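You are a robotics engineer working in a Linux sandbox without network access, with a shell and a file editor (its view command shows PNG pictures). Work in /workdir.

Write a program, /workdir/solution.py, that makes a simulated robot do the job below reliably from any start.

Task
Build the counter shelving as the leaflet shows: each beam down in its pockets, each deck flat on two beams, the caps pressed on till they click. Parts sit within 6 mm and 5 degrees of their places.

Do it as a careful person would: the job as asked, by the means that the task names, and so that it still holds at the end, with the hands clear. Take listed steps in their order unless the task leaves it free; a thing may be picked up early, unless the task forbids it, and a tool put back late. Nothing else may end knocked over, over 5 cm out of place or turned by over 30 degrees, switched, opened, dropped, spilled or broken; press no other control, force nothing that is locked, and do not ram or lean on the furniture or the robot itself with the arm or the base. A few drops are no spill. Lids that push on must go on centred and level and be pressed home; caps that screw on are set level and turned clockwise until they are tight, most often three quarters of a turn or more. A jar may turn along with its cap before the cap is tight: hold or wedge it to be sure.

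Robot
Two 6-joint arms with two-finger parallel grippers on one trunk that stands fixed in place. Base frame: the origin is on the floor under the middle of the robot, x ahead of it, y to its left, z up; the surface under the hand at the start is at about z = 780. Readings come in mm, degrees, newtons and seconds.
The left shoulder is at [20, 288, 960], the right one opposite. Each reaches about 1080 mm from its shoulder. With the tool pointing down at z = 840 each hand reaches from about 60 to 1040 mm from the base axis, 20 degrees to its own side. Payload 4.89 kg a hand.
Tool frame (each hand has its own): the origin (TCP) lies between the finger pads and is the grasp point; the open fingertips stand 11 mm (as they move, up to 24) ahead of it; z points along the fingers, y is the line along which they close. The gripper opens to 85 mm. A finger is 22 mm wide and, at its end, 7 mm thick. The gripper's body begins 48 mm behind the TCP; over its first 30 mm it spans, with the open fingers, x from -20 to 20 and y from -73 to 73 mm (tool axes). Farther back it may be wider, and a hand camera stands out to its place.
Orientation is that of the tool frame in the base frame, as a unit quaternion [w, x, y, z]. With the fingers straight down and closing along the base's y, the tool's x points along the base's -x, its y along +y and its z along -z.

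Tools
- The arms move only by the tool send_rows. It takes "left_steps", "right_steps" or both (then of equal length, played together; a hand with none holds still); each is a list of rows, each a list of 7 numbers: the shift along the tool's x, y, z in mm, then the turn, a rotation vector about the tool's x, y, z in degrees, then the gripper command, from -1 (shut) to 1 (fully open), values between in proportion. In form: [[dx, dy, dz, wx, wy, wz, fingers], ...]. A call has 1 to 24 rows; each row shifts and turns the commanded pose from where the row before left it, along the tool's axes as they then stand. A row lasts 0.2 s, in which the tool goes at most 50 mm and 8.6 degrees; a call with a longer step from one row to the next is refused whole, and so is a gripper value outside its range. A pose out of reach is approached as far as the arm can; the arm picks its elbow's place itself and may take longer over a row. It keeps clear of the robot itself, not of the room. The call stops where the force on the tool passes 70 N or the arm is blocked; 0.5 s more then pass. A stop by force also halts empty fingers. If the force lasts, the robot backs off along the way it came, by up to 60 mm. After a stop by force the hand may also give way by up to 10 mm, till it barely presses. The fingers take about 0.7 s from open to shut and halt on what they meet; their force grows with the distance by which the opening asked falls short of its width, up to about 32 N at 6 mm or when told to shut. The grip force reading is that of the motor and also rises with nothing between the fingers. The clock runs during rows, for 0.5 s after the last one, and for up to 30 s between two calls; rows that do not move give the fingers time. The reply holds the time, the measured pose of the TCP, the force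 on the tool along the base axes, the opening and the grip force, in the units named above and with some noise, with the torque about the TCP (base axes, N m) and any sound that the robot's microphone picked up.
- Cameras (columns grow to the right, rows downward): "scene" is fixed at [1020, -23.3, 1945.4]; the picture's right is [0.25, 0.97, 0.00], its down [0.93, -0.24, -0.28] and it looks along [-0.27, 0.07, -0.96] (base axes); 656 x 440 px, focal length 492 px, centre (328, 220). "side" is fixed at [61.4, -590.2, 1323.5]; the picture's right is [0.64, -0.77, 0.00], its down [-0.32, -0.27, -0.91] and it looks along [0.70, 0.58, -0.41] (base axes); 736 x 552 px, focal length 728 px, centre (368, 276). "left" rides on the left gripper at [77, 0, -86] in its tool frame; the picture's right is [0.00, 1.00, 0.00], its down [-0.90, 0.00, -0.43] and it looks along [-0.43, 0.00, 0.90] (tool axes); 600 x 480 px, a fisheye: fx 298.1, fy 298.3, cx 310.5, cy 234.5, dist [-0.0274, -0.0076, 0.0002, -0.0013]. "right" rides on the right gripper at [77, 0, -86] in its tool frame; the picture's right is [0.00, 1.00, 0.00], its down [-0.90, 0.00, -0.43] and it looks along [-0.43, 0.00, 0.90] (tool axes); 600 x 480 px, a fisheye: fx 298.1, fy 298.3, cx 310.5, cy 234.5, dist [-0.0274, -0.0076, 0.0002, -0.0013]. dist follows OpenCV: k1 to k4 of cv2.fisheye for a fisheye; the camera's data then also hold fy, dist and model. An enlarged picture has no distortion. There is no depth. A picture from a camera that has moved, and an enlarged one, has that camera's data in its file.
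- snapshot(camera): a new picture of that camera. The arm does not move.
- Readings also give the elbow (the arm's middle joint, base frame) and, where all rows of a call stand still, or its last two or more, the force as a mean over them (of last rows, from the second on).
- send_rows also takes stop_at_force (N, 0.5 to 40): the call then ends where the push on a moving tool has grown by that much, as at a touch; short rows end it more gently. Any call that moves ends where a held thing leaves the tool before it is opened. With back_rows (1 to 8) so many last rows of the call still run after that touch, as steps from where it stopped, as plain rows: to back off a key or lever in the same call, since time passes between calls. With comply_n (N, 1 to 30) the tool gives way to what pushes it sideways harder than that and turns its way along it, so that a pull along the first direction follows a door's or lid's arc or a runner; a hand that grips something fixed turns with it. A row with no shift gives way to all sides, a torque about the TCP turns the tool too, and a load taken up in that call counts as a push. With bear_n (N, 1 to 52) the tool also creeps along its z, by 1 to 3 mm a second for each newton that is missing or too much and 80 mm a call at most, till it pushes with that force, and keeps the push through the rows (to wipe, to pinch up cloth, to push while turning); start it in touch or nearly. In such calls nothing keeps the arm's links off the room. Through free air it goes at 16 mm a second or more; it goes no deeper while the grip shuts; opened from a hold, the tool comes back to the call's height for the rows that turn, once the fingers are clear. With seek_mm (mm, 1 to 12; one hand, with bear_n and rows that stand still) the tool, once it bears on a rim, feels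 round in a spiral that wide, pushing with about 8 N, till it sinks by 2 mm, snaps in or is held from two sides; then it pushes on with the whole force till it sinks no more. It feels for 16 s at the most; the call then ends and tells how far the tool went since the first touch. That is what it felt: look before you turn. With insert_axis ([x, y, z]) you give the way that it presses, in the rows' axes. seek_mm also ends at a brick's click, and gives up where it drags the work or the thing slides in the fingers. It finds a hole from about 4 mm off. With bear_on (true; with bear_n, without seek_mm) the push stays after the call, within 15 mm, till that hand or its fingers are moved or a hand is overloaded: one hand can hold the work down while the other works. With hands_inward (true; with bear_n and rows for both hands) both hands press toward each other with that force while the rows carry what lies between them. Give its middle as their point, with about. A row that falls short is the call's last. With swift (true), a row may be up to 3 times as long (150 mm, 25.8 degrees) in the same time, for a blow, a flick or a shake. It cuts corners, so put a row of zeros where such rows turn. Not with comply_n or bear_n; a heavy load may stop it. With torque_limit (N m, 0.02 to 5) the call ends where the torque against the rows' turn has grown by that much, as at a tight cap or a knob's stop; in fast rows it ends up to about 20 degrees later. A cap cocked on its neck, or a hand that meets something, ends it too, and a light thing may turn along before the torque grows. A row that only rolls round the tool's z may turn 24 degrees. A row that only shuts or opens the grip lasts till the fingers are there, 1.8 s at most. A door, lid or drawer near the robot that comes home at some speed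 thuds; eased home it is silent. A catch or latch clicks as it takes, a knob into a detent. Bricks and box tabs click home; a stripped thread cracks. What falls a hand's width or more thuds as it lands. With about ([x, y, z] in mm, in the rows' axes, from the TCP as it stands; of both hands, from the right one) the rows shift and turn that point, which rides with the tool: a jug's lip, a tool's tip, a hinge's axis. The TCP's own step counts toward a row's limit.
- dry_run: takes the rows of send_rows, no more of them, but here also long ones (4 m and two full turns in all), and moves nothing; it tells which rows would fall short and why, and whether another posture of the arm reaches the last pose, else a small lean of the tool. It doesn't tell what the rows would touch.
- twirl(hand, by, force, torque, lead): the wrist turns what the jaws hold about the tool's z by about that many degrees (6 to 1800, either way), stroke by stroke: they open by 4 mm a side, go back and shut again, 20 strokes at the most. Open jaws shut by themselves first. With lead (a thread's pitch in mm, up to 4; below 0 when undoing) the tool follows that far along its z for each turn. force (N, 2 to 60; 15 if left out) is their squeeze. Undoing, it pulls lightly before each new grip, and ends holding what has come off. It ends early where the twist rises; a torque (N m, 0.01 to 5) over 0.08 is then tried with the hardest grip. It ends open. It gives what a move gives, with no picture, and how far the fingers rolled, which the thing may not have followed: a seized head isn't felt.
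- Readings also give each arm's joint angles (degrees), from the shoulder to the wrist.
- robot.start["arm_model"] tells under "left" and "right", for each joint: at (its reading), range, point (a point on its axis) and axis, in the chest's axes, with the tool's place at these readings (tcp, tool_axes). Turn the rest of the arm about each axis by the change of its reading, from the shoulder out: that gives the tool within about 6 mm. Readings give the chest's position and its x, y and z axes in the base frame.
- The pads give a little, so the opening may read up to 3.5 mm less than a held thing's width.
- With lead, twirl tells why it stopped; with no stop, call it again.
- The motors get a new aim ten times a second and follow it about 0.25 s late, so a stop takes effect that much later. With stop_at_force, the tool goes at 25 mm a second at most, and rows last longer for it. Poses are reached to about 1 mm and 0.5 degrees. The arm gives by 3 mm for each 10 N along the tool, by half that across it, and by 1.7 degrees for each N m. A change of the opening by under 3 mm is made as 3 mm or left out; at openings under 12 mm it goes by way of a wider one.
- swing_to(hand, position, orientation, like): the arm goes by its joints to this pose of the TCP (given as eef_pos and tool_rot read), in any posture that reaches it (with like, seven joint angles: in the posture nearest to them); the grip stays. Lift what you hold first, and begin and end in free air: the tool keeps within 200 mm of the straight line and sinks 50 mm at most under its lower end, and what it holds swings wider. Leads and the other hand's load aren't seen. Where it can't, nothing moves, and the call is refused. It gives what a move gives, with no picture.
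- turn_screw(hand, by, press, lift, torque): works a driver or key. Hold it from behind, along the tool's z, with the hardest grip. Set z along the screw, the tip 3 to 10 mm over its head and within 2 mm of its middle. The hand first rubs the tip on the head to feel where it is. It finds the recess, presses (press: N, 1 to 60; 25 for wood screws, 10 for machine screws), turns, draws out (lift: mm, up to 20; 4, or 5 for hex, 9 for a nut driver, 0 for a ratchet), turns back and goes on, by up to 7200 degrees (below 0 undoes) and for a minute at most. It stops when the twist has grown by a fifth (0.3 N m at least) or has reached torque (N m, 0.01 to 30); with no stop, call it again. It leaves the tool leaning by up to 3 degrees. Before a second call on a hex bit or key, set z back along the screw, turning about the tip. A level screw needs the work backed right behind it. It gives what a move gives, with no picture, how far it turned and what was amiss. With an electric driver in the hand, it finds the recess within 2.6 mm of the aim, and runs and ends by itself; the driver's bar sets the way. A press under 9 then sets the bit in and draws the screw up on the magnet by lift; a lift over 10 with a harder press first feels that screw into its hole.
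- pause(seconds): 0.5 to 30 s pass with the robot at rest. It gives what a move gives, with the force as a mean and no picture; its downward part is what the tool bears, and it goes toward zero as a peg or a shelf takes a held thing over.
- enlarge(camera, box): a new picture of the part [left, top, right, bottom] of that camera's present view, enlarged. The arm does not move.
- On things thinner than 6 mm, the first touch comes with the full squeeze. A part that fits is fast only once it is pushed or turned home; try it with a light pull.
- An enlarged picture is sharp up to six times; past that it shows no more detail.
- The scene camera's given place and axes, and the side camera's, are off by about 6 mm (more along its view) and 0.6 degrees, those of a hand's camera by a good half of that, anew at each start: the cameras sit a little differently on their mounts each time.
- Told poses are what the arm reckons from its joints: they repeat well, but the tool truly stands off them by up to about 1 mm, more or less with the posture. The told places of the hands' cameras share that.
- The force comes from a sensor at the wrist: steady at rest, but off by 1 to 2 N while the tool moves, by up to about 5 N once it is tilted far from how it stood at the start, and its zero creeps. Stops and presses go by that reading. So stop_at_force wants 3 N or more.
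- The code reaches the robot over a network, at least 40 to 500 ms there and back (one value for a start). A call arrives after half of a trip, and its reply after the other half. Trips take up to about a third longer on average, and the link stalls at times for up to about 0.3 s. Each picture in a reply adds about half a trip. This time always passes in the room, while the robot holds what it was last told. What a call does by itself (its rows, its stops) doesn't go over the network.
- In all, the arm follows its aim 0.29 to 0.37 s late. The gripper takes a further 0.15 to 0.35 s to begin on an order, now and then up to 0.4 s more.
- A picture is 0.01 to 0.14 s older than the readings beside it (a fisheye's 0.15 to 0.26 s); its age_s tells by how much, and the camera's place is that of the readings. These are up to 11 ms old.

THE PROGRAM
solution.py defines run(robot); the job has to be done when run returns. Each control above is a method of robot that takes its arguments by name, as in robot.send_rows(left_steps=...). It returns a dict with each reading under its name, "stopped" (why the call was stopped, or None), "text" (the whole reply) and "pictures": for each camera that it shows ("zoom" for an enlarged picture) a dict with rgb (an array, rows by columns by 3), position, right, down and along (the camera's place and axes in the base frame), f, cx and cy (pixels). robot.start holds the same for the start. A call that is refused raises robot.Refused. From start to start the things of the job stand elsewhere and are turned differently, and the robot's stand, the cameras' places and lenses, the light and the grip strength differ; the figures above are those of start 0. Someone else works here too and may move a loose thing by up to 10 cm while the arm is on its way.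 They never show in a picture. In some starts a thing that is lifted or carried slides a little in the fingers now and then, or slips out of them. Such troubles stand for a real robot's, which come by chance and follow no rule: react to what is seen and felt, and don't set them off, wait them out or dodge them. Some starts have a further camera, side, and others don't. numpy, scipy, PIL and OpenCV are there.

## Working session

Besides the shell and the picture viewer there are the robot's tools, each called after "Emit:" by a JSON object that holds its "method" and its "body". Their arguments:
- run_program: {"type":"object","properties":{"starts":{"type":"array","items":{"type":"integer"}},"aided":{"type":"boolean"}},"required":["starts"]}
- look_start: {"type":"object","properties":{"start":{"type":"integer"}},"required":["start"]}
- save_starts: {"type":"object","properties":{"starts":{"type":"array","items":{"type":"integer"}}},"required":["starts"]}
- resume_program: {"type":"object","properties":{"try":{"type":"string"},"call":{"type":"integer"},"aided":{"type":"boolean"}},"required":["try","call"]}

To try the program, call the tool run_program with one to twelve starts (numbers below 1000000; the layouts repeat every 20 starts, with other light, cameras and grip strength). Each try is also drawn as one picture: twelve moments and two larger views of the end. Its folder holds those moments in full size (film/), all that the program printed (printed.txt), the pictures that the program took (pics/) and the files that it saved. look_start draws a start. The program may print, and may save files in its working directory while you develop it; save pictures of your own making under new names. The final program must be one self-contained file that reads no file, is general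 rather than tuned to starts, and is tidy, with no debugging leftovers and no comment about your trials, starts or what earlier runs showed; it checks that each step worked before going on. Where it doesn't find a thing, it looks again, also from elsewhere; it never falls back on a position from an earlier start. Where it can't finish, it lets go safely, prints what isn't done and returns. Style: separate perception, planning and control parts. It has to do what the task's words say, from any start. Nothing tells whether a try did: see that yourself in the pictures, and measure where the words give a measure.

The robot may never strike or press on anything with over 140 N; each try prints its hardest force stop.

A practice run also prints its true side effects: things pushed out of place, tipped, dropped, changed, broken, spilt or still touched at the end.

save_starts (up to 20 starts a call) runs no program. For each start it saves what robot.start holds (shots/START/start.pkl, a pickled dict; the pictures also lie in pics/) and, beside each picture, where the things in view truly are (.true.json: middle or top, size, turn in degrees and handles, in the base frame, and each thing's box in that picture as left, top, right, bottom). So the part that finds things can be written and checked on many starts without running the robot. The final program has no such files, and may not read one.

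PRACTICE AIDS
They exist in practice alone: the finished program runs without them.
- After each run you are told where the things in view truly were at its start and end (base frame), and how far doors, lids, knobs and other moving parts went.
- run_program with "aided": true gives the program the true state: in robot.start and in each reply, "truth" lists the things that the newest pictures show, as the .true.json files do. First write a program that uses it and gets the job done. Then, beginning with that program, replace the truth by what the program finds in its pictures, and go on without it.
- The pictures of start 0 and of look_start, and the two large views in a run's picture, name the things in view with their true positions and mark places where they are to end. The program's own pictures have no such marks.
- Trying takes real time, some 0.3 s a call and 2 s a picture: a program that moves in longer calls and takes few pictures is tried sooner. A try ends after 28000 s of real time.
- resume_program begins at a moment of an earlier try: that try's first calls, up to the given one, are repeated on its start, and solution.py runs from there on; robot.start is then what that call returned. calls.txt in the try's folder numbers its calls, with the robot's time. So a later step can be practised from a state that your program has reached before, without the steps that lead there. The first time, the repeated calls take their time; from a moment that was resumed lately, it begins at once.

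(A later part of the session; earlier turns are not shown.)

```bash
cd /workdir; cat src/d_camera.py src/e_fit.py
```

```text
# ---------------------------------------------------------------- perception: pictures

class Camera:
    """A camera's lens, and the correction to its told place."""

    def __init__(self, picture):
        self.f = np.array([picture["f"], picture.get("fy", picture["f"])])
        self.centre = np.array([picture["cx"], picture["cy"]])
        self.dist = picture["dist"] if picture.get("model") == "fisheye" else None
        self.size = np.array(picture["rgb"].shape[1::-1])
        self.correction = np.eye(4)
        self.table_tone = None

    def pixels(self, points):
        """Where points in the camera's frame fall in its plain picture."""
        if self.dist is None:
            return self.centre + self.f * points[:, :2] / np.maximum(points[:, 2:], 1e-3)
        off = np.maximum(np.linalg.norm(points[:, :2], axis=1), 1e-9)
        angle = np.minimum(np.arctan2(off, points[:, 2]), 1.2)
        bent = angle * (1 + sum(k * angle ** (2 * i + 2) for i, k in enumerate(self.dist)))
        return self.centre + self.f * points[:, :2] * (bent / off)[:, None]

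    def crop(self, points, least=100):
        """The box to enlarge so as to show these points, or None if they are out of view."""
        uv = self.pixels(points)
        uv = uv[(np.linalg.norm(uv - self.centre, axis=1) < 260) & (uv[:, 1] < 410)]
        if len(uv) < 0.2 * len(points):
            return None
        low, high = np.clip(uv.min(0) - 6, 0, self.size), np.clip(uv.max(0) + 6, 0, self.size)
        half = np.maximum(high - low, least) / 2
        middle = np.clip((low + high) / 2, half, self.size - half)
        return [int(v) for v in (*(middle - half), *(middle + half))]


def camera_pose(picture):
    axes = np.column_stack([picture["right"], picture["down"], picture["along"]])
    return pose(picture["position"], Rotation.from_matrix(axes).as_matrix())


class View:
    """An enlarged (pinhole) picture, with the parts of the robot that stood in its way."""

    def __init__(self, picture, camera, blockers=(), opening=None):
        self.rgb, self.camera, self.blockers, self.opening = picture["rgb"], camera, list(blockers), opening
        self.f, self.centre = picture["f"], np.array([picture["cx"], picture["cy"]]) - 0.5
        self.told, self.registration = camera_pose(picture), np.eye(4)
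        self.size = np.array(self.rgb.shape[1::-1])
        self.layers = {}

    @property
    def T(self):
        return self.registration @ self.told @ self.camera.correction

    @property
    def eye(self):
        return self.T[:3, 3]

    def blurred(self, blur):
        if blur not in self.layers:
            self.layers[blur] = cv2.GaussianBlur(self.rgb.astype(np.float32), (0, 0), blur) + 10
        return self.layers[blur]

    def project(self, points):
        """Pixels and depths of points in the base frame."""
        local = apply(inv(self.T), points)
        depth = np.maximum(local[..., 2], 1e-3)
        return self.centre + self.f * local[..., :2] / depth[..., None], depth

    def contains(self, uv, border=3):
        return np.all((uv >= border) & (uv < self.size - border), axis=-1)

    def local_rays(self, uv):
        rays = np.column_stack([(np.asarray(uv) - self.centre) / self.f, np.ones(len(uv))])
        return rays / np.linalg.norm(rays, axis=1, keepdims=True)

    def rays(self, uv):
        return self.local_rays(uv) @ self.T[:3, :3].T

    def on_level(self, uv, z):
        rays = self.rays(uv)
        return self.eye + rays * ((z - self.eye[2]) / np.minimum(rays[:, 2:], -1e-3))

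    def depths(self, things, coarse=4):
        """Depth at which each pixel meets one of the things."""
        grid = np.stack(np.meshgrid(*(np.arange(coarse / 2, n, coarse) for n in self.size)), -1)
        rays = np.dstack([(grid - self.centre) / self.f, np.ones(grid.shape[:2])]) @ self.T[:3, :3].T
        depths = np.minimum(Solids(things).entry(self.eye, rays.reshape(-1, 3)), 1e5).astype(np.float32)
        depths = cv2.erode(depths.reshape(grid.shape[:2]), np.ones((2, 2), np.uint8))
        return cv2.resize(depths, tuple(self.size), interpolation=cv2.INTER_NEAREST)

    def covered(self, things):
        """Mask of the pixels that show these things."""
        mask = np.zeros(self.rgb.shape[:2], np.uint8)
        for thing in things:
            for solid in thing.shape.solids:
                corners = apply(thing.T, solid)
                corners = (corners[:, None] + np.linspace(0, 0.5, 4)[:, None, None, None]
                           * (corners[None] - corners[:, None])).reshape(-1, 3)
                uv, depth = self.project(corners)
                if (depth > 12).sum() > 3:
                    hull = cv2.convexHull(np.clip(uv[depth > 12], -5000, 5000).round().astype(np.int32))
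                    cv2.fillConvexPoly(mask, hull, 1)
        return mask


def sample(image, uv):
    """Image values at sub-pixel places, in an array of any shape."""
    flat = np.asarray(uv, np.float32).reshape(-1, 2)
    padded = np.vstack([flat, np.zeros((-len(flat) % 512, 2), np.float32)]).reshape(-1, 512, 2)
    values = cv2.remap(image, padded, None, cv2.INTER_LINEAR, borderMode=cv2.BORDER_REPLICATE)
    return values.reshape(-1, *image.shape[2:])[:len(flat)].reshape(*uv.shape[:-1], *image.shape[2:])


# ---------------------------------------------------------------- perception: fitting shapes to edges

class Sighting:
    """The edge points of a thing that one view should show, matched to the edges in its picture."""

    def __init__(self, view, thing, hiders):
        self.view = view
        edges, R = thing.shape.edges, thing.T[:3, :3]
        points = apply(thing.T, edges[:, :3])
        uv, depth = view.project(points)
        sight = (view.eye - points) @ R
        sight /= np.linalg.norm(sight, axis=1, keepdims=True)
        one, two = (sight * edges[:, 6:9]).sum(1), (sight * edges[:, 9:12]).sum(1)
        shown = np.where(edges[:, 18] > 0, one * two < 0, np.minimum(one, two) > np.where(one == two, 0.25, 0)) & view.contains(uv, 4) & (depth > 25)
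        shown &= (edges[:, 19] == 0) | (edges[:, 19] * one * view.f / depth > 3)
        shown &= np.abs((sight * edges[:, 3:6]).sum(1)) < 0.96
        shown[shown] = ~hiders.hide(view.eye, points[shown])
        self.edges = edges[shown]

    def match(self, T, reach):
        """Looks up to reach (mm) across each edge. Sets the offsets (mm), their weights and their gradients."""
        view, edges, R = self.view, self.edges, T[:3, :3]
        self.points = apply(T, edges[:, :3])
        uv, depth = view.project(self.points)
        along = view.project(self.points + edges[:, 3:6] @ R.T)[0] - uv
        outward = view.project(self.points + edges[:, 12:15] @ R.T)[0] - uv
        along /= np.maximum(np.linalg.norm(along, axis=1, keepdims=True), 1e-9)
        normal = along[:, ::-1] * (1, -1)
        normal *= np.where((normal * outward).sum(1) < 0, -1, 1)[:, None]
        self.pixel = float(np.median(depth)) / view.f
        span = max(reach / self.pixel, 2.0)
        step = max(span / 10, 0.7)
        offsets = np.arange(-math.ceil(span / step) - 2, math.ceil(span / step) + 3) * step
        places = uv[:, None] + offsets[:, None] * normal[:, None]
        image = view.blurred(0.7 if step < 1.2 else 1.5)
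        sideways = along[:, None] * min(1.2 / self.pixel, 4.0)
        profile = sum(sample(image, places + k * sideways) for k in (-1, 0, 1))
        profile = np.log(profile) if span > 5 else profile / profile.mean(1, keepdims=True)
        change = profile[:, :-2] - profile[:, 2:]
        contrast = edges[:, None, 15:18]
        response = np.where(contrast.any(2), (change * contrast).sum(2), np.abs(change).mean(2))
        peak = (response[:, 1:-1] >= response[:, :-2]) & (response[:, 1:-1] > response[:, 2:])
        strength = np.maximum(response[:, 1:-1], 0) * peak
        strength = strength ** 2 / (strength ** 2 + 0.06 ** 2) * strength ** 0.3
        best = np.argmax(strength * (1 - 0.5 * (offsets[2:-2] / offsets[-1]) ** 2), axis=1)
        rows = np.arange(len(best))
        before, top, after = (response[rows, best + k] for k in range(3))
        fraction = np.clip(0.5 * (before - after) / np.minimum(before - 2 * top + after, -1e-9), -0.5, 0.5)
        self.weight = peak[rows, best] * np.maximum(top, 0) ** 2 / (top ** 2 + 0.06 ** 2)
        self.offset = (offsets[best + 2] + fraction * step) * depth / view.f
        slope = -((uv - view.centre) * normal).sum(1, keepdims=True) / view.f
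        self.gradient = np.hstack([normal, slope]) @ view.T[:3, :3].T

    def jacobian(self, centre):
        """Change of the offsets with a shift (mm) of the thing and a turn (degrees) about the centre."""
        return np.hstack([self.gradient, np.cross(self.points - centre, self.gradient) * (math.pi / 180)])


def sightings_of(thing, views, others):
    points = apply(thing.T, thing.shape.edges[::3, :3])
    found = [Sighting(view, thing, Solids([thing, *others, *view.blockers])) for view in views
             if view.contains(view.project(points)[0]).any()]
    return [s for s in found if len(s.edges) >= 4]


def shown_edges(thing, views, others):
    return sum(len(s.edges) for s in sightings_of(thing, views, others))


FREE = np.array([30.0, 30.0, 30.0, 20.0, 20.0, 20.0])


def fit(thing, views, others=(), reaches=(6, 3, 1.5, 1), slack=FREE):
    """Moves a thing till its edges lie on those in the views.

    slack tells how far it may shift (mm) along and turn (degrees) about its own axes. The result's
    score is the share of its visible edge points that were found; its support is their number."""
    T, sightings = thing.T, []
    for stage, reach in enumerate(reaches):
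        if stage % 2 == 0:
            sightings = sightings_of(Thing(thing.shape, T), views, others)
        if not sightings:
            return Thing(thing.shape, thing.T, 0.0)
        for s in sightings:
            s.match(T, reach)
        J = np.vstack([s.jacobian(T[:3, 3]) for s in sightings])
        J = np.hstack([J[:, :3] @ T[:3, :3], J[:, 3:] @ T[:3, :3]])
        offset, weight = (np.concatenate([getattr(s, name) for s in sightings]) for name in ("offset", "weight"))
        noise = np.concatenate([np.full(len(s.offset), math.hypot(0.25, 0.6 * s.pixel)) for s in sightings])
        back = inv(T) @ thing.T
        pull, step = np.r_[back[:3, 3], turn_of(back[:3, :3])] / slack ** 2, np.zeros(6)
        for scale in np.geomspace(max(reach, 1.0), max(reach / 4, 0.4), 5):
            w = weight / (1 + ((offset - J @ step) / np.maximum(scale, noise)) ** 2) ** 2 / (3 * noise) ** 2
            step = np.linalg.solve((J.T * w) @ J + np.diag(slack ** -2.0), (J.T * w) @ offset + pull)
        T = T @ pose(step[:3], rot_vec(step[3:]))
    found = weight * np.exp(-0.5 * ((offset - J @ step) / (1.8 * noise)) ** 2)
    return Thing(thing.shape, T, float(found.sum() / (len(found) + 3)), float(found.sum()))


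def slid(thing, views, others, axis, shifts):
    """The shift along one of its axes at which most of a thing's cross edges are met, and their number."""
    counts = np.zeros(len(shifts))
    for s in sightings_of(thing, views, others):
        edges = s.edges[np.abs(s.edges[:, 3:6] @ axis) < 0.8]
        if len(edges):
            s.edges = np.tile(edges, (len(shifts), 1))
            s.edges[:, :3] += np.repeat(shifts, len(edges))[:, None] * axis
            s.match(thing.T, 2.0)
            counts += (s.weight * np.exp(-0.5 * (s.offset / 1.5) ** 2)).reshape(len(shifts), -1).sum(1) - 0.3 * len(edges)
    return counts.max(), Thing(thing.shape, thing.T @ pose(shifts[counts.argmax()] * axis))


def best_fit(guesses, views, others=(), reaches=(6, 3, 1.5, 1), slack=FREE):
    return max((fit(guess, views, others, reaches, slack) for guess in guesses), key=lambda thing: thing.score)


# ---------------------------------------------------------------- perception: camera calibration

def ray_gaps(eye_a, rays_a, eye_b, rays_b):
    """How far two rays pass each other, and their lengths to that place."""
    across, base = np.cross(rays_a, rays_b), eye_b - eye_a
    square = np.maximum((across ** 2).sum(1), 1e-9)
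    lengths = [(np.cross(base, rays) * across).sum(1) / square for rays in (rays_b, rays_a)]
    return (base * across).sum(1) / np.sqrt(square), *lengths


def feature_pairs(views):
    """Pixels that show the same spot in two views."""
    sift, matcher, features, pairs = cv2.SIFT_create(1200, contrastThreshold=0.015), cv2.BFMatcher(), [], []
    for view in views:
        clear = 1 - cv2.dilate(view.covered(view.blockers), np.ones((15, 15), np.uint8))
        points, marks = sift.detectAndCompute(cv2.cvtColor(view.rgb, cv2.COLOR_RGB2GRAY), clear)
        features.append((np.array([p.pt for p in points]) - 0.25, marks))
    for (a, (uv_a, marks_a)), (b, (uv_b, marks_b)) in itertools.combinations(zip(views, features), 2):
        if min(len(uv_a), len(uv_b)) < 10 or np.linalg.norm(a.eye - b.eye) < 60:
            continue
        good = [(m.queryIdx, m.trainIdx) for m, n in matcher.knnMatch(marks_a, marks_b, k=2) if m.distance < 0.75 * n.distance]
        if len(good) >= 8:
            at_a, at_b = uv_a[[i for i, _ in good]], uv_b[[j for _, j in good]]
            miss, *lengths = ray_gaps(a.eye, a.rays(at_a), b.eye, b.rays(at_b))
            keep = np.flatnonzero((np.abs(miss) < 20) & (np.min(lengths, 0) > 120) & (np.max(lengths, 0) < 800))
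            keep = keep[::1 + len(keep) // 60]
            if len(keep) >= 6:
                pairs.append((a, at_a[keep], b, at_b[keep]))
    return pairs


def finger_offset(views):
    """Where the TCP lies in the frame of the camera that took these views, all with the hand wide open."""
    steady = copy.copy(views[0])
    steady.rgb, steady.told = np.mean([view.rgb for view in views], 0), CAMERA_MOUNT
    steady.layers, steady.blockers = {}, []
    shape = finger_shape()
    guesses = [Thing(shape, pose(shift)) for shift in itertools.product((-5, 0, 5), (-4, 0, 4), (-6, 0, 6))]
    fingers = best_fit(guesses, [steady], reaches=(4, 3, 2, 1, 0.6), slack=np.array([8, 8, 8, 0.02, 0.02, 0.02]))
    if fingers.score < 0.5:
        raise Trouble("a hand's camera doesn't show its fingers")
    return apply(inv(steady.T), fingers.at - 7 * Z)


def calibrate(views):
    """Corrects the cameras' told places, so that the views agree with each other and with the fingers."""
    cameras = list(dict.fromkeys(view.camera for view in views))
    seen = [finger_offset([view for view in views if view.camera is camera]) for camera in cameras]
    told, pairs = apply(inv(CAMERA_MOUNT), -7 * Z), feature_pairs(views)

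    def misses(turns):
        for camera, turn, offset in zip(cameras, turns.reshape(-1, 3), seen):
            camera.correction = pose(told - rot_vec(turn) @ offset, rot_vec(turn))
        terms = [turns * 1.5]
        for a, at_a, b, at_b in pairs:
            miss, length_a, length_b = ray_gaps(a.eye, a.rays(at_a), b.eye, b.rays(at_b))
            terms.append(miss * 900 / np.clip(length_a + length_b, 500, 2000))
        return np.concatenate(terms)

    turns = np.full(3 * len(cameras), 1e-3)
    for scale in (3.0, 1.0, 0.6):
        turns = optimize.least_squares(misses, turns, loss="cauchy", f_scale=scale, max_nfev=20).x
    misses(turns)
```

```bash
cd /workdir; cat src/f_find.py src/g_paths.py
```

```text
# ---------------------------------------------------------------- perception: finding things

TABLE_Z, FARTHEST, BENCH_EDGE = 780.0, 1150.0, -92.0
BENCH = np.array([(520.0, -800.0, TABLE_Z), (1270.0, 800.0, TABLE_Z)])


def ramp(values, low, high):
    return np.clip((values - low) / (high - low), 0, 1)


# How well a pixel fits each surface, from its lightness, redness and blueness against the table's.
COLOURS = {
    "post": lambda light, red, blue: ramp(-light, 0.7, 1.15) * ramp(blue - red, 0.12, 0.27),
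    "beam": lambda light, red, blue: ramp(-red, 0.26, 0.4),
    "cap": lambda light, red, blue: ramp(red, 0.32, 0.46),
    "deck": lambda light, red, blue: ramp(light, -0.1, 0.2) * ramp(blue, 0.04, 0.1) * ramp(red, -0.2, -0.12),
    "mat": lambda light, red, blue: ramp(blue - red, 0.14, 0.22) * ramp(-light, -0.05, 0.1),
    "table": lambda light, red, blue: ramp(red - blue, -0.19, -0.13) * ramp(-red, -0.13, -0.09) * ramp(light, -1.9, -1.6),
}


def tone_of(colours):
    logs = np.log(colours)
    return np.stack([logs.mean(-1), logs[..., 0] - logs[..., 1], logs[..., 2] - logs[..., 1]], -1)


def grid_of(low, high, step):
    return np.stack(np.meshgrid(*(np.arange(a, b + 1e-6, s) for a, b, s in zip(low, high, step)), indexing="ij"), -1)


def bench_tones(view):
    uv = view.project(grid_of(*BENCH, (12, 12, 1)).reshape(-1, 3))[0]
    uv = uv[view.contains(uv)]
    return tone_of(sample(view.blurred(1.5), uv)) if len(uv) else np.zeros((0, 3))


def learn_table_tone(views):
    """Finds each camera's colour of the table: the commonest among the warm ones on the bench."""
    for camera in {view.camera for view in views}:
        tones = np.vstack([bench_tones(view) for view in views if view.camera is camera])
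        tones = tones[tones[:, 1] - tones[:, 2] > np.median(tones[:, 1] - tones[:, 2])]
        tone = np.median(tones, 0)
        for width in (0.08, 0.05, 0.04):
            tone = np.median(tones[np.abs(tones - tone)[:, 1:].max(1) < width], 0)
        camera.table_tone = tone


def colour_map(view, name):
    if name in view.layers:
        return view.layers[name]
    if "tones" not in view.layers:
        table = view.camera.table_tone.copy()
        tones = bench_tones(view)
        bare = tones[np.abs(tones - table)[:, 1:].max(1) < 0.04, 0]
        if len(bare) > 30:
            table[0] = np.clip(np.percentile(bare, 70), table[0] - 0.3, table[0] + 0.3)
        view.layers["tones"] = (tone_of(view.blurred(0.7)) - table).astype(np.float32)
    fitting = COLOURS[name](*view.layers["tones"].transpose(2, 0, 1))
    if name == "post":
        keyhole = int(9 * view.f / max(view.eye[2] - TABLE_Z - 30, 100)) | 1
        fitting = cv2.morphologyEx(fitting, cv2.MORPH_CLOSE, cv2.getStructuringElement(cv2.MORPH_ELLIPSE, (keyhole + 2,) * 2))
    view.layers[name] = fitting
    return view.layers[name]


class Evidence:
    """For each cell of a space, the share of the views that show a colour there, and their number."""

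    def __init__(self, views, colour, low, high, step, hiders=()):
        self.low, self.step = np.array(low, float), np.array(step, float)
        self.cells = grid_of(low, high, step).astype(np.float32)
        total, self.count = np.zeros((2, *self.cells.shape[:3]), np.float32)
        for view in views:
            uv, depth = view.project(self.cells)
            inside = view.contains(uv) & (depth > 40)
            if inside.any():
                limit = np.where(cv2.dilate(view.covered(view.blockers), np.ones((7, 7), np.uint8)), 0, view.depths(hiders))
                column, row = uv[inside].round().astype(int).T
                seen = depth[inside] < limit[row, column] - 1
                total[inside] += colour_map(view, colour)[row, column] * seen
                self.count[inside] += seen
        self.share = total / np.maximum(self.count, 1)

    def keep_thin(self, width):
        size = int(width / self.step[0]) | 1
        self.share -= ndimage.grey_opening(self.share, (size, size, 1))

    def scan(self, inside, outside, rotations, heights, least):
        """Yields the poses at which a template fits, best first. What a pose explains is not used again."""
        votes = ((self.share - 0.3) * np.minimum(self.count / 2, 1)).astype(np.float32)
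        points = np.vstack([inside, outside])
        weights = np.r_[np.full(len(inside), 1 / len(inside)), np.full(len(outside), -1 / max(len(outside), 1))]
        pad = int(np.linalg.norm(points, axis=1).max() / self.step[0]) + 2
        votes = np.pad(votes.transpose(2, 0, 1), ((1, 1), (2 * pad, 2 * pad), (2 * pad, 2 * pad)))
        shown = np.argwhere(votes.max(0) > 0.25)
        if not len(shown):
            return
        (i0, j0), (i1, j1) = np.maximum(shown.min(0) - pad // 2, 2 * pad), shown.max(0) + pad // 2
        options = list(itertools.product(rotations, heights))
        shifts = np.array([np.round((points @ R.T + (z - self.low[2]) * Z) / self.step) for R, z in options], int)
        shifts[..., 2] = np.clip(shifts[..., 2] + 1, 0, len(votes) - 1)
        best, which = np.full((i1 - i0, j1 - j0), -np.inf, np.float32), np.zeros((i1 - i0, j1 - j0), int)
        for n, shift in enumerate(shifts):
            score = np.zeros_like(best)
            for (i, j, k), weight in zip(shift, weights):
                cv2.scaleAdd(votes[k, i0 + i:i1 + i, j0 + j:j1 + j], weight, score, score)
            which[score > best] = n
            best = np.maximum(best, score)
        rows, columns = np.nonzero(best > least)
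        cells = shifts[which[rows, columns]] + np.column_stack([rows + i0, columns + j0, 0 * rows])[:, None]
        while len(cells):
            scores = votes[cells[..., 2], cells[..., 0], cells[..., 1]] @ weights
            n = int(np.argmax(scores))
            if scores[n] < least:
                return
            R, z = options[which[rows[n], columns[n]]]
            yield pose((*(self.low[:2] + (np.array([rows[n] + i0, columns[n] + j0]) - 2 * pad) * self.step[:2]), z), R)
            for i, j, k in cells[n, :len(inside)]:
                near = votes[max(k - 4, 0):k + 5, i - 3:i + 4, j - 3:j + 4]
                near[:] = np.minimum(near, 0)


def turns(first, last, step, then=np.eye(3)):
    return [rot(Z, angle) @ then for angle in np.arange(first, last + 1e-6, step)]


def sheet(x, y, step, R=np.eye(3)):
    return grid_of((x[0], y[0], 0), (x[1], y[1], 0), (step, step, 1)).reshape(-1, 3) @ R.T


def frame(half_x, half_y, step):
    points = sheet((-half_x, half_x), (-half_y, half_y), step)
    return points[(np.abs(points[:, :2]) > (half_x - step / 2, half_y - step / 2)).any(1)]


NOTHING = np.zeros((0, 3))
LEVEL = np.array([30.0, 30.0, 10.0, 0.02, 0.02, 10.0])


def first_fitting(poses, shape, views, others, reaches, slack, least, tries=4):
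    found = (fit(Thing(shape, T), views, others, reaches, slack) for T in itertools.islice(poses, tries))
    return next((thing for thing in found if thing.score > least), None)


def find_stand(views):
    """The leaflet's stand, upright or toppled onto its back."""
    evidence = Evidence(views, "deck", BENCH[0] + 5 * Z, BENCH[1] + 290 * Z, (10, 10, 10))
    panel = sheet((20, 280), (-190, 190), 63.3, STAND_FOLD)
    beside = np.vstack([sheet((20, 280), (y, y), 32, STAND_FOLD) for y in (-232, 232)] + [sheet((325, 325), (-190, 190), 63, STAND_FOLD)])
    plate, beside_plate = sheet((15, 175), (-190, 190), 53.3), np.vstack([sheet((15, 175), (y, y), 20) for y in (-232, 232)])
    guesses = [*itertools.islice(evidence.scan(panel, beside, turns(-30, 30, 3), [TABLE_Z + 4], 0.1), 1),
               *itertools.islice(evidence.scan(np.vstack([plate, panel[:21]]), beside_plate, turns(-30, 30, 3, rot(Y, 87)),
                                               [TABLE_Z + 195], 0.1), 1)]
    guesses = [Thing(STAND, shifted(T, back * X)) for T in guesses for back in (-30, -15, 0, 15)]
    stand = best_fit(guesses, views, reaches=(20, 15, 8, 4, 2)) if guesses else None
    return stand if stand and stand.score > 0.35 else None


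def find_tray(views, hiders):
    top = TABLE_Z + MAT_THICKNESS
    evidence = Evidence(views, "mat", BENCH[0] + 8 * Z, BENCH[1] + 8 * Z, (5, 5, 5), hiders)
    inside = np.vstack([sheet((-50, 265), (y, y), 35) for y in (-428, -230, 230, 428)] + [sheet((x, x), (-420, 420), 60) for x in (-52, 76)])
    outside = np.vstack([sheet((-50, 265), (y, y), 35) for y in (-453, 453)] + [sheet((-75, -75), (-420, 420), 60)]
                        + [sheet((290, 290), (y, y + 180), 45) for y in (-420, 240)])
    return first_fitting(evidence.scan(inside, outside, turns(-20, 20, 1), [top], 0.2), TRAY, views, hiders, (8, 5, 3, 1.5), LEVEL, 0.25)


def find_base(views, others, near):
    """The base plate with its sockets, looked for outward from a pose."""
    shifts = sorted(sheet((-100, 100), (-100, 100), 12.5), key=np.linalg.norm)
    poses = (near @ pose(shift, rot(Z, angle)) for shift in shifts for angle in (0, -6, 6))
    return first_fitting(poses, BASE, views, others, (8, 5, 3, 1.5, 1), LEVEL, 0.42, None)


def rod(axis, half_length, step):
    return np.linspace(-half_length, half_length, 1 + round(2 * half_length / step))[:, None] * axis


LYING_POST = np.column_stack([Y, Z, X])


def part_places(shape, views, hiders, low, high):
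    """Yields rough poses of such parts between two corners, likeliest first."""
    heights = np.arange(low[2] + 7, high[2] + 1, 7.0)
    evidence = Evidence(views, shape.kind, (*low[:2], low[2] + 7), (*high[:2], high[2] + 14), (4, 4, 7), hiders)
    evidence.keep_thin(24 if shape is DECK else 56)
    if shape is POST:
        tall = Evidence(views, shape.kind, (*low[:2], low[2] + 40), (*high[:2], low[2] + 240), (4, 4, 25), hiders)
        tall.keep_thin(56)
        yield from (shifted(T, -11 * Z) for T in tall.scan(rod(Z, 87.5, 25), NOTHING, [np.eye(3)], [low[2] + 140], 0.35))
        slants = [R for slope in (0, -6, 6, -13, 13) for R in turns(0, 177, 3, rot(Y, slope) @ LYING_POST)]
        yield from evidence.scan(rod(Z, 120, 10), NOTHING, slants, heights[:-1], 0.07)
    elif shape is BEAM:
        slants = [R for slope in (0, -7, 7) for R in turns(0, 177, 3, rot(Y, slope))]
        yield from evidence.scan(rod(X, 92, 9), NOTHING, slants, heights[:-1], 0.15)
    elif shape is DECK:
        yield from (shifted(T, -28 * Z) for T in evidence.scan(rod(Y, 32, 6), NOTHING, turns(0, 176, 4), heights[2:], 0.15))
    else:
        yield from evidence.scan(grid_of((-6, -6, -4), (6, 6, 4), (6, 6, 8)).reshape(-1, 3), NOTHING, [np.eye(3)], heights[:-1], 0.25)


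def fit_part(shape, T, views, others):
    """Fits a part from a rough pose, trying each way up that it may lie."""
    if shape is POST:
        bars = [fit(Thing(BAR, T @ pose(rotation=rot(Z, roll))), views, others, (10, 6, 3, 1.5)) for roll in (0, 45, 90, 135)]
        bars.sort(key=lambda bar: -bar.score)
        rolls = [bars[0].T, bars[1].T, bars[0].T @ pose(rotation=rot(Z, 90))]
        tries = [slid(Thing(POST, T @ pose(rotation=rot(Y, flip))), views, others, Z, np.arange(-54, 55, 2.0))
                 for T in rolls for flip in (0, 180)]
        guesses = [thing for _, thing in sorted(tries, key=lambda pair: -pair[0])[:3]]
        return best_fit(guesses, views, others, (4, 3, 1.5, 1))
    if shape is BEAM:
        beam = best_fit([Thing(BEAM, T @ pose(rotation=rot(X, roll))) for roll in (0, 45, 90, 135)], views, others, (7, 4, 2))
        tries = [slid(Thing(BEAM, beam.T @ pose(rotation=rot(X, flip))), views, others, X, np.arange(-40, 41, 2.0)) for flip in (0, 180)]
        return max((fit(thing, views, others, (3, 1.5, 1)) for _, thing in tries), key=lambda beam: beam.score + 0.1 * beam.T[2, 2])
    if shape is DECK:
        return best_fit([Thing(DECK, shifted(T, up * Z)) for up in (-6, 0, 6)], views, others, (7, 4, 2, 1))
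    lyings = [R for lying in (np.eye(3), rot(X, 90), rot(Y, 90)) for R in turns(0, 150, 30, lying)]
    return best_fit([Thing(CAP, pose(T[:3, 3], R)) for R in lyings], views, others, (7, 4, 2, 1))


def colour_share(thing, views, others):
    """How much of a thing's visible body has its colour, where no other part of its kind accounts for that."""
    body = thing.shape.spheres[thing.shape.coloured, :3]
    points, shares = apply(thing.T, body[::1 + len(body) // 40]), []
    alike = Solids([other for other in others if other.shape is thing.shape])
    for view in views:
        uv = view.project(points)[0]
        shown = view.contains(uv)
        if shown.any():
            shown &= ~Solids([*others, *view.blockers]).hide(view.eye, points) & np.isinf(alike.entry(view.eye, points - view.eye, -3))
            shares.extend(sample(colour_map(view, thing.shape.kind), uv[shown]) if shown.any() else ())
    return float(np.sum(shares) / (len(shares) + 2))


def merit(part, views, others):
    """Rates a fitted part by its edges and colour; zero where it can't lie."""
    if part.support < 20 or part.at[0] > FARTHEST or part.corners()[:, 2].min() < TABLE_Z - 9:
        return 0.0
    if any(other.shape is TRAY and apply(inv(other.T), part.at)[0] < BENCH_EDGE - 8 for other in others):
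        return 0.0
    spheres = part.spheres()
    if np.mean(Solids(others).gaps(spheres) < -0.5 * spheres[:, 3] - 1) > 0.3:
        return 0.0
    return part.score * min(1.0, colour_share(part, views, others) + 0.25)


LEAST_MERIT = 0.36


def find_parts(shape, views, known, wanted, low=BENCH[0], high=BENCH[1] + 63 * Z):
    """Up to wanted parts of a shape that aren't among the known things, best first."""
    hiders = [thing for thing in known if thing.shape is STAND]
    places = part_places(shape, views, hiders, low, np.minimum(high, (FARTHEST + 100, 1e4, 1e4)))
    found, doubtful = [], []
    for T in itertools.islice((T for T in itertools.islice(places, 60) if T[0, 3] < FARTHEST), 2 * wanted + 5):
        part = fit_part(shape, T, views, known + found)
        part.merit = merit(part, views, known + found)
        (found if part.merit > 0.55 else doubtful).append(part)
        if len(found) == wanted:
            return found
    while doubtful and len(found) < wanted:
        part = max(doubtful, key=lambda part: merit(part, views, known + found))
        doubtful.remove(part)
        part = fit_part(shape, part.T, views, known + found)
        part.merit = merit(part, views, known + found)
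        if part.merit < LEAST_MERIT:
            break
        found.append(part)
    return found


class Clutter:
    """Everything else on the bench, as the space that no view shows to be empty."""

    STEP, LOW, HIGH = 8.0, np.array([480.0, -900.0, TABLE_Z + 8]), np.array([1400.0, 900.0, TABLE_Z + 360])

    def __init__(self, views, known, tray):
        cells = grid_of(self.LOW, self.HIGH, [self.STEP] * 3).astype(np.float32)
        empty, full = np.zeros((2, *cells.shape[:3]), np.int8)
        for view in views:
            uv, depth = view.project(cells)
            inside = view.contains(uv) & (depth > 40)
            column, row = uv[inside].round().astype(int).T
            pixels = grid_of((0, 0), view.size - 1, (1, 1)).transpose(1, 0, 2)
            ground = apply(inv(tray.T), view.on_level(pixels.reshape(-1, 2), TABLE_Z))[:, 0].reshape(pixels.shape[:2])
            limit = view.depths(known)
            bare = (cv2.blur(colour_map(view, "table"), (5, 5)) > 0.6) | (ground < BENCH_EDGE + 10) | (limit < 1e4)
            limit[cv2.dilate(view.covered(view.blockers), np.ones((13, 13), np.uint8)) > 0] = 0
            seen = depth[inside] < limit[row, column]
            empty[inside] += seen & bare[row, column]
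            full[inside] += seen & ~bare[row, column]
        local = apply(inv(tray.T), cells)
        beyond = (cells[..., 0] > FARTHEST) | (np.abs(local[..., 1]) > 700) & (local[..., 0] > BENCH_EDGE)
        taken = np.where(empty + full > 0, full > 2 * empty, beyond) & ((local[..., 0] > 280) | (np.abs(local[..., 1]) > 445))
        taken &= np.cumsum(empty > 1 + full, axis=2) < 2
        taken = ndimage.binary_opening(taken, np.ones((2, 2, 2))) & (local[..., 0] > BENCH_EDGE)
        self.heights = self.LOW[2] + self.STEP * np.max(taken * np.arange(1, taken.shape[2] + 1), axis=2) - self.STEP
        self.distance = (ndimage.distance_transform_edt(~taken) * self.STEP - self.STEP / 2).astype(np.float32)

    def clearance(self, spheres):
        index = (spheres[:, :3] - self.LOW) / self.STEP
        cell = np.clip(index.round().astype(int), 0, np.array(self.distance.shape) - 1)
        outside = np.linalg.norm(index - cell, axis=1) * self.STEP
        return float((np.hypot(self.distance[tuple(cell.T)], np.maximum(outside - self.STEP, 0)) - spheres[:, 3]).min())


# ---------------------------------------------------------------- planning: free space and paths

def strung(a, b, radius, count):
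    return np.column_stack([np.linspace(a, b, count), np.full(count, radius)])


def link_spheres(joints):
    """Spheres round the upper arm and forearm, and round the wrist."""
    base, elbow, wrist, flange, n, k = joints
    limbs = [strung(base + 138 * n, elbow + 138 * n, 58, 8), strung(elbow, elbow + 138 * n, 60, 3),
             strung(elbow + 7 * n, wrist + 7 * n, 44, 9)]
    hub = flange - 100 * k
    return np.vstack(limbs), np.vstack([strung(wrist - 14 * n, hub, 43, 5), strung(hub - 12 * k, flange + 8 * k, 42, 4)])


class Space:
    """The room that one arm has among things and the other arm, with a load in its hand or without."""

    def __init__(self, kinematics, solids, other_arm, opening, load=None):
        self.kinematics, self.solids, self.other_arm = kinematics, solids, other_arm
        self.hand = hand_spheres(int(round(opening)))
        self.load = None if load is None else load.spheres()

    def hand_room(self, T, enough=30.0):
        return self.solids.clearance(moved(T, self.hand), enough)

    def load_room(self, T, enough=30.0):
        return enough if self.load is None else self.solids.clearance(moved(T, self.load), enough)

    def arm_room(self, q, enough=30.0):
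        """Clearance of the links from things, and of the whole arm from the robot."""
        T, joints = self.kinematics.chain(q)
        limbs, wrist = link_spheres(joints)
        room = min(self.solids.clearance(limbs[8:], enough + 5), self.solids.clearance(wrist, enough + 5)) - 5
        front = moved(T, self.hand[::3] if self.load is None else np.vstack([self.hand[::3], self.load[::3]]))
        room = min(room, sphere_gap(front, limbs) - 5)
        return min(room, sphere_gap(np.vstack([front, limbs, wrist]), self.other_arm) - 8)

    def room(self, q, enough=30.0):
        T = self.kinematics.forward(q)
        return min(self.hand_room(T, enough), self.load_room(T, enough), self.arm_room(q, enough))

    def posture(self, T):
        """Joint angles for a tool pose, with the wrist on the side that all paths keep to."""
        return next((q for q in self.kinematics.inverse(T) if q[4] > 14), None)

    def line(self, A, B, step=8.0):
        """Postures along a straight move of the tool, or None if the arm can't follow it."""
        distance, angle = gap(A, B)
        postures = []
        for t in np.linspace(0, 1, 2 + int(max(distance, 4 * angle) / step)):
            q = self.posture(blend(A, B, t))
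            if q is None or postures and np.abs(q - postures[-1]).max() > 25:
                return None
            postures.append(q)
        return postures

    def free(self, a, b, need):
        """Whether the joints can go straight from a to b; steps as far as the clearance allows."""
        length = max(sweep(a, b), 1e-6)
        done = 0.0
        while done < length:
            room = self.room(a + (b - a) * done / length, 60.0)
            if room < need:
                return False
            done += max(room - need / 2, 5.0) * 1.3
        return True

    def path(self, start, goal, need=12.0):
        """Postures that lead from start to goal, or None."""
        need = max(min(need, self.room(start) - 1, self.room(goal) - 1), -1.0)
        if self.free(start, goal, need):
            return [start, goal]
        for height in (60, 130, 220):
            points = [start, self.raised(start, height), self.raised(goal, height), goal]
            if all(self.free(a, b, need) for a, b in zip(points, points[1:])):
                return self.shortened(points, need)
        points = self.explore(start, goal, need)
        return points and self.shortened(points, need)

    def raised(self, q, height):
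        T = self.kinematics.forward(q)
        inward = unit((self.kinematics.base * self.kinematics.flip - T[:3, 3]) * (1, 1, 0))
        options = (self.posture(shifted(T, height * Z + back * inward)) for back in (0, 40, 100, 180))
        return next((p for p in options if p is not None and p[2] > 20), q)

    def explore(self, start, goal, need, rounds=700):
        """Grows a tree from each end until they meet."""
        trees, rng = [([start], [-1]), ([goal], [-1])], np.random.default_rng(0)
        low = np.maximum(np.minimum(start, goal) - (30, 35, 35, 50, 45, 60), self.kinematics.LOW)
        high = np.minimum(np.maximum(start, goal) + (30, 15, 45, 50, 45, 60), self.kinematics.HIGH)
        low[4] = max(low[4], 16)

        def grow(tree, target, reach):
            nodes, parents = tree
            nearest = int(np.argmin(sweep(np.array(nodes), target)))
            q = nodes[nearest] + (target - nodes[nearest]) * min(1, reach / max(sweep(nodes[nearest], target), 1e-6))
            if self.room(q) < need or not self.free(nodes[nearest], q, need):
                return False
            nodes.append(q)
            parents.append(nearest)
            return True

        def branch(tree):
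            chain, i = [], len(tree[0]) - 1
            while i >= 0:
                chain.append(tree[0][i])
                i = tree[1][i]
            return chain

        for turn in range(rounds):
            one, other = trees[turn % 2], trees[1 - turn % 2]
            if grow(one, rng.uniform(low, high), rng.choice((40, 150))) and grow(other, one[0][-1], 1e6):
                return branch(trees[0])[::-1] + branch(trees[1])[1:]
        return None

    def shortened(self, points, need):
        for _ in range(2):
            points = [p for a, b in zip(points, points[1:]) for p in (a, (a + b) / 2)] + points[-1:]
            kept, i = [points[0]], 0
            while i < len(points) - 1:
                i = next(j for j in range(len(points) - 1, i, -1) if j == i + 1 or self.free(points[i], points[j], need))
                kept.append(points[i])
            points = kept[::-1]
        return points


def sweep(a, b):
    """About how far (mm) the hand and its load move between two postures."""
    d = np.radians(b - a)
    pitch = d[..., 1] + d[..., 2] - d[..., 3]
    return np.sqrt((850 * d[..., 0]) ** 2 + (430 * d[..., 1]) ** 2 + (400 * (d[..., 1] + d[..., 2])) ** 2
                   + (330 * pitch) ** 2 + (300 * d[..., 4]) ** 2 + (160 * d[..., 5]) ** 2)


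def sphere_gap(a, b):
    return float((spatial.distance.cdist(a[:, :3], b[:, :3]) - a[:, 3:] - b[:, 3]).min())
```

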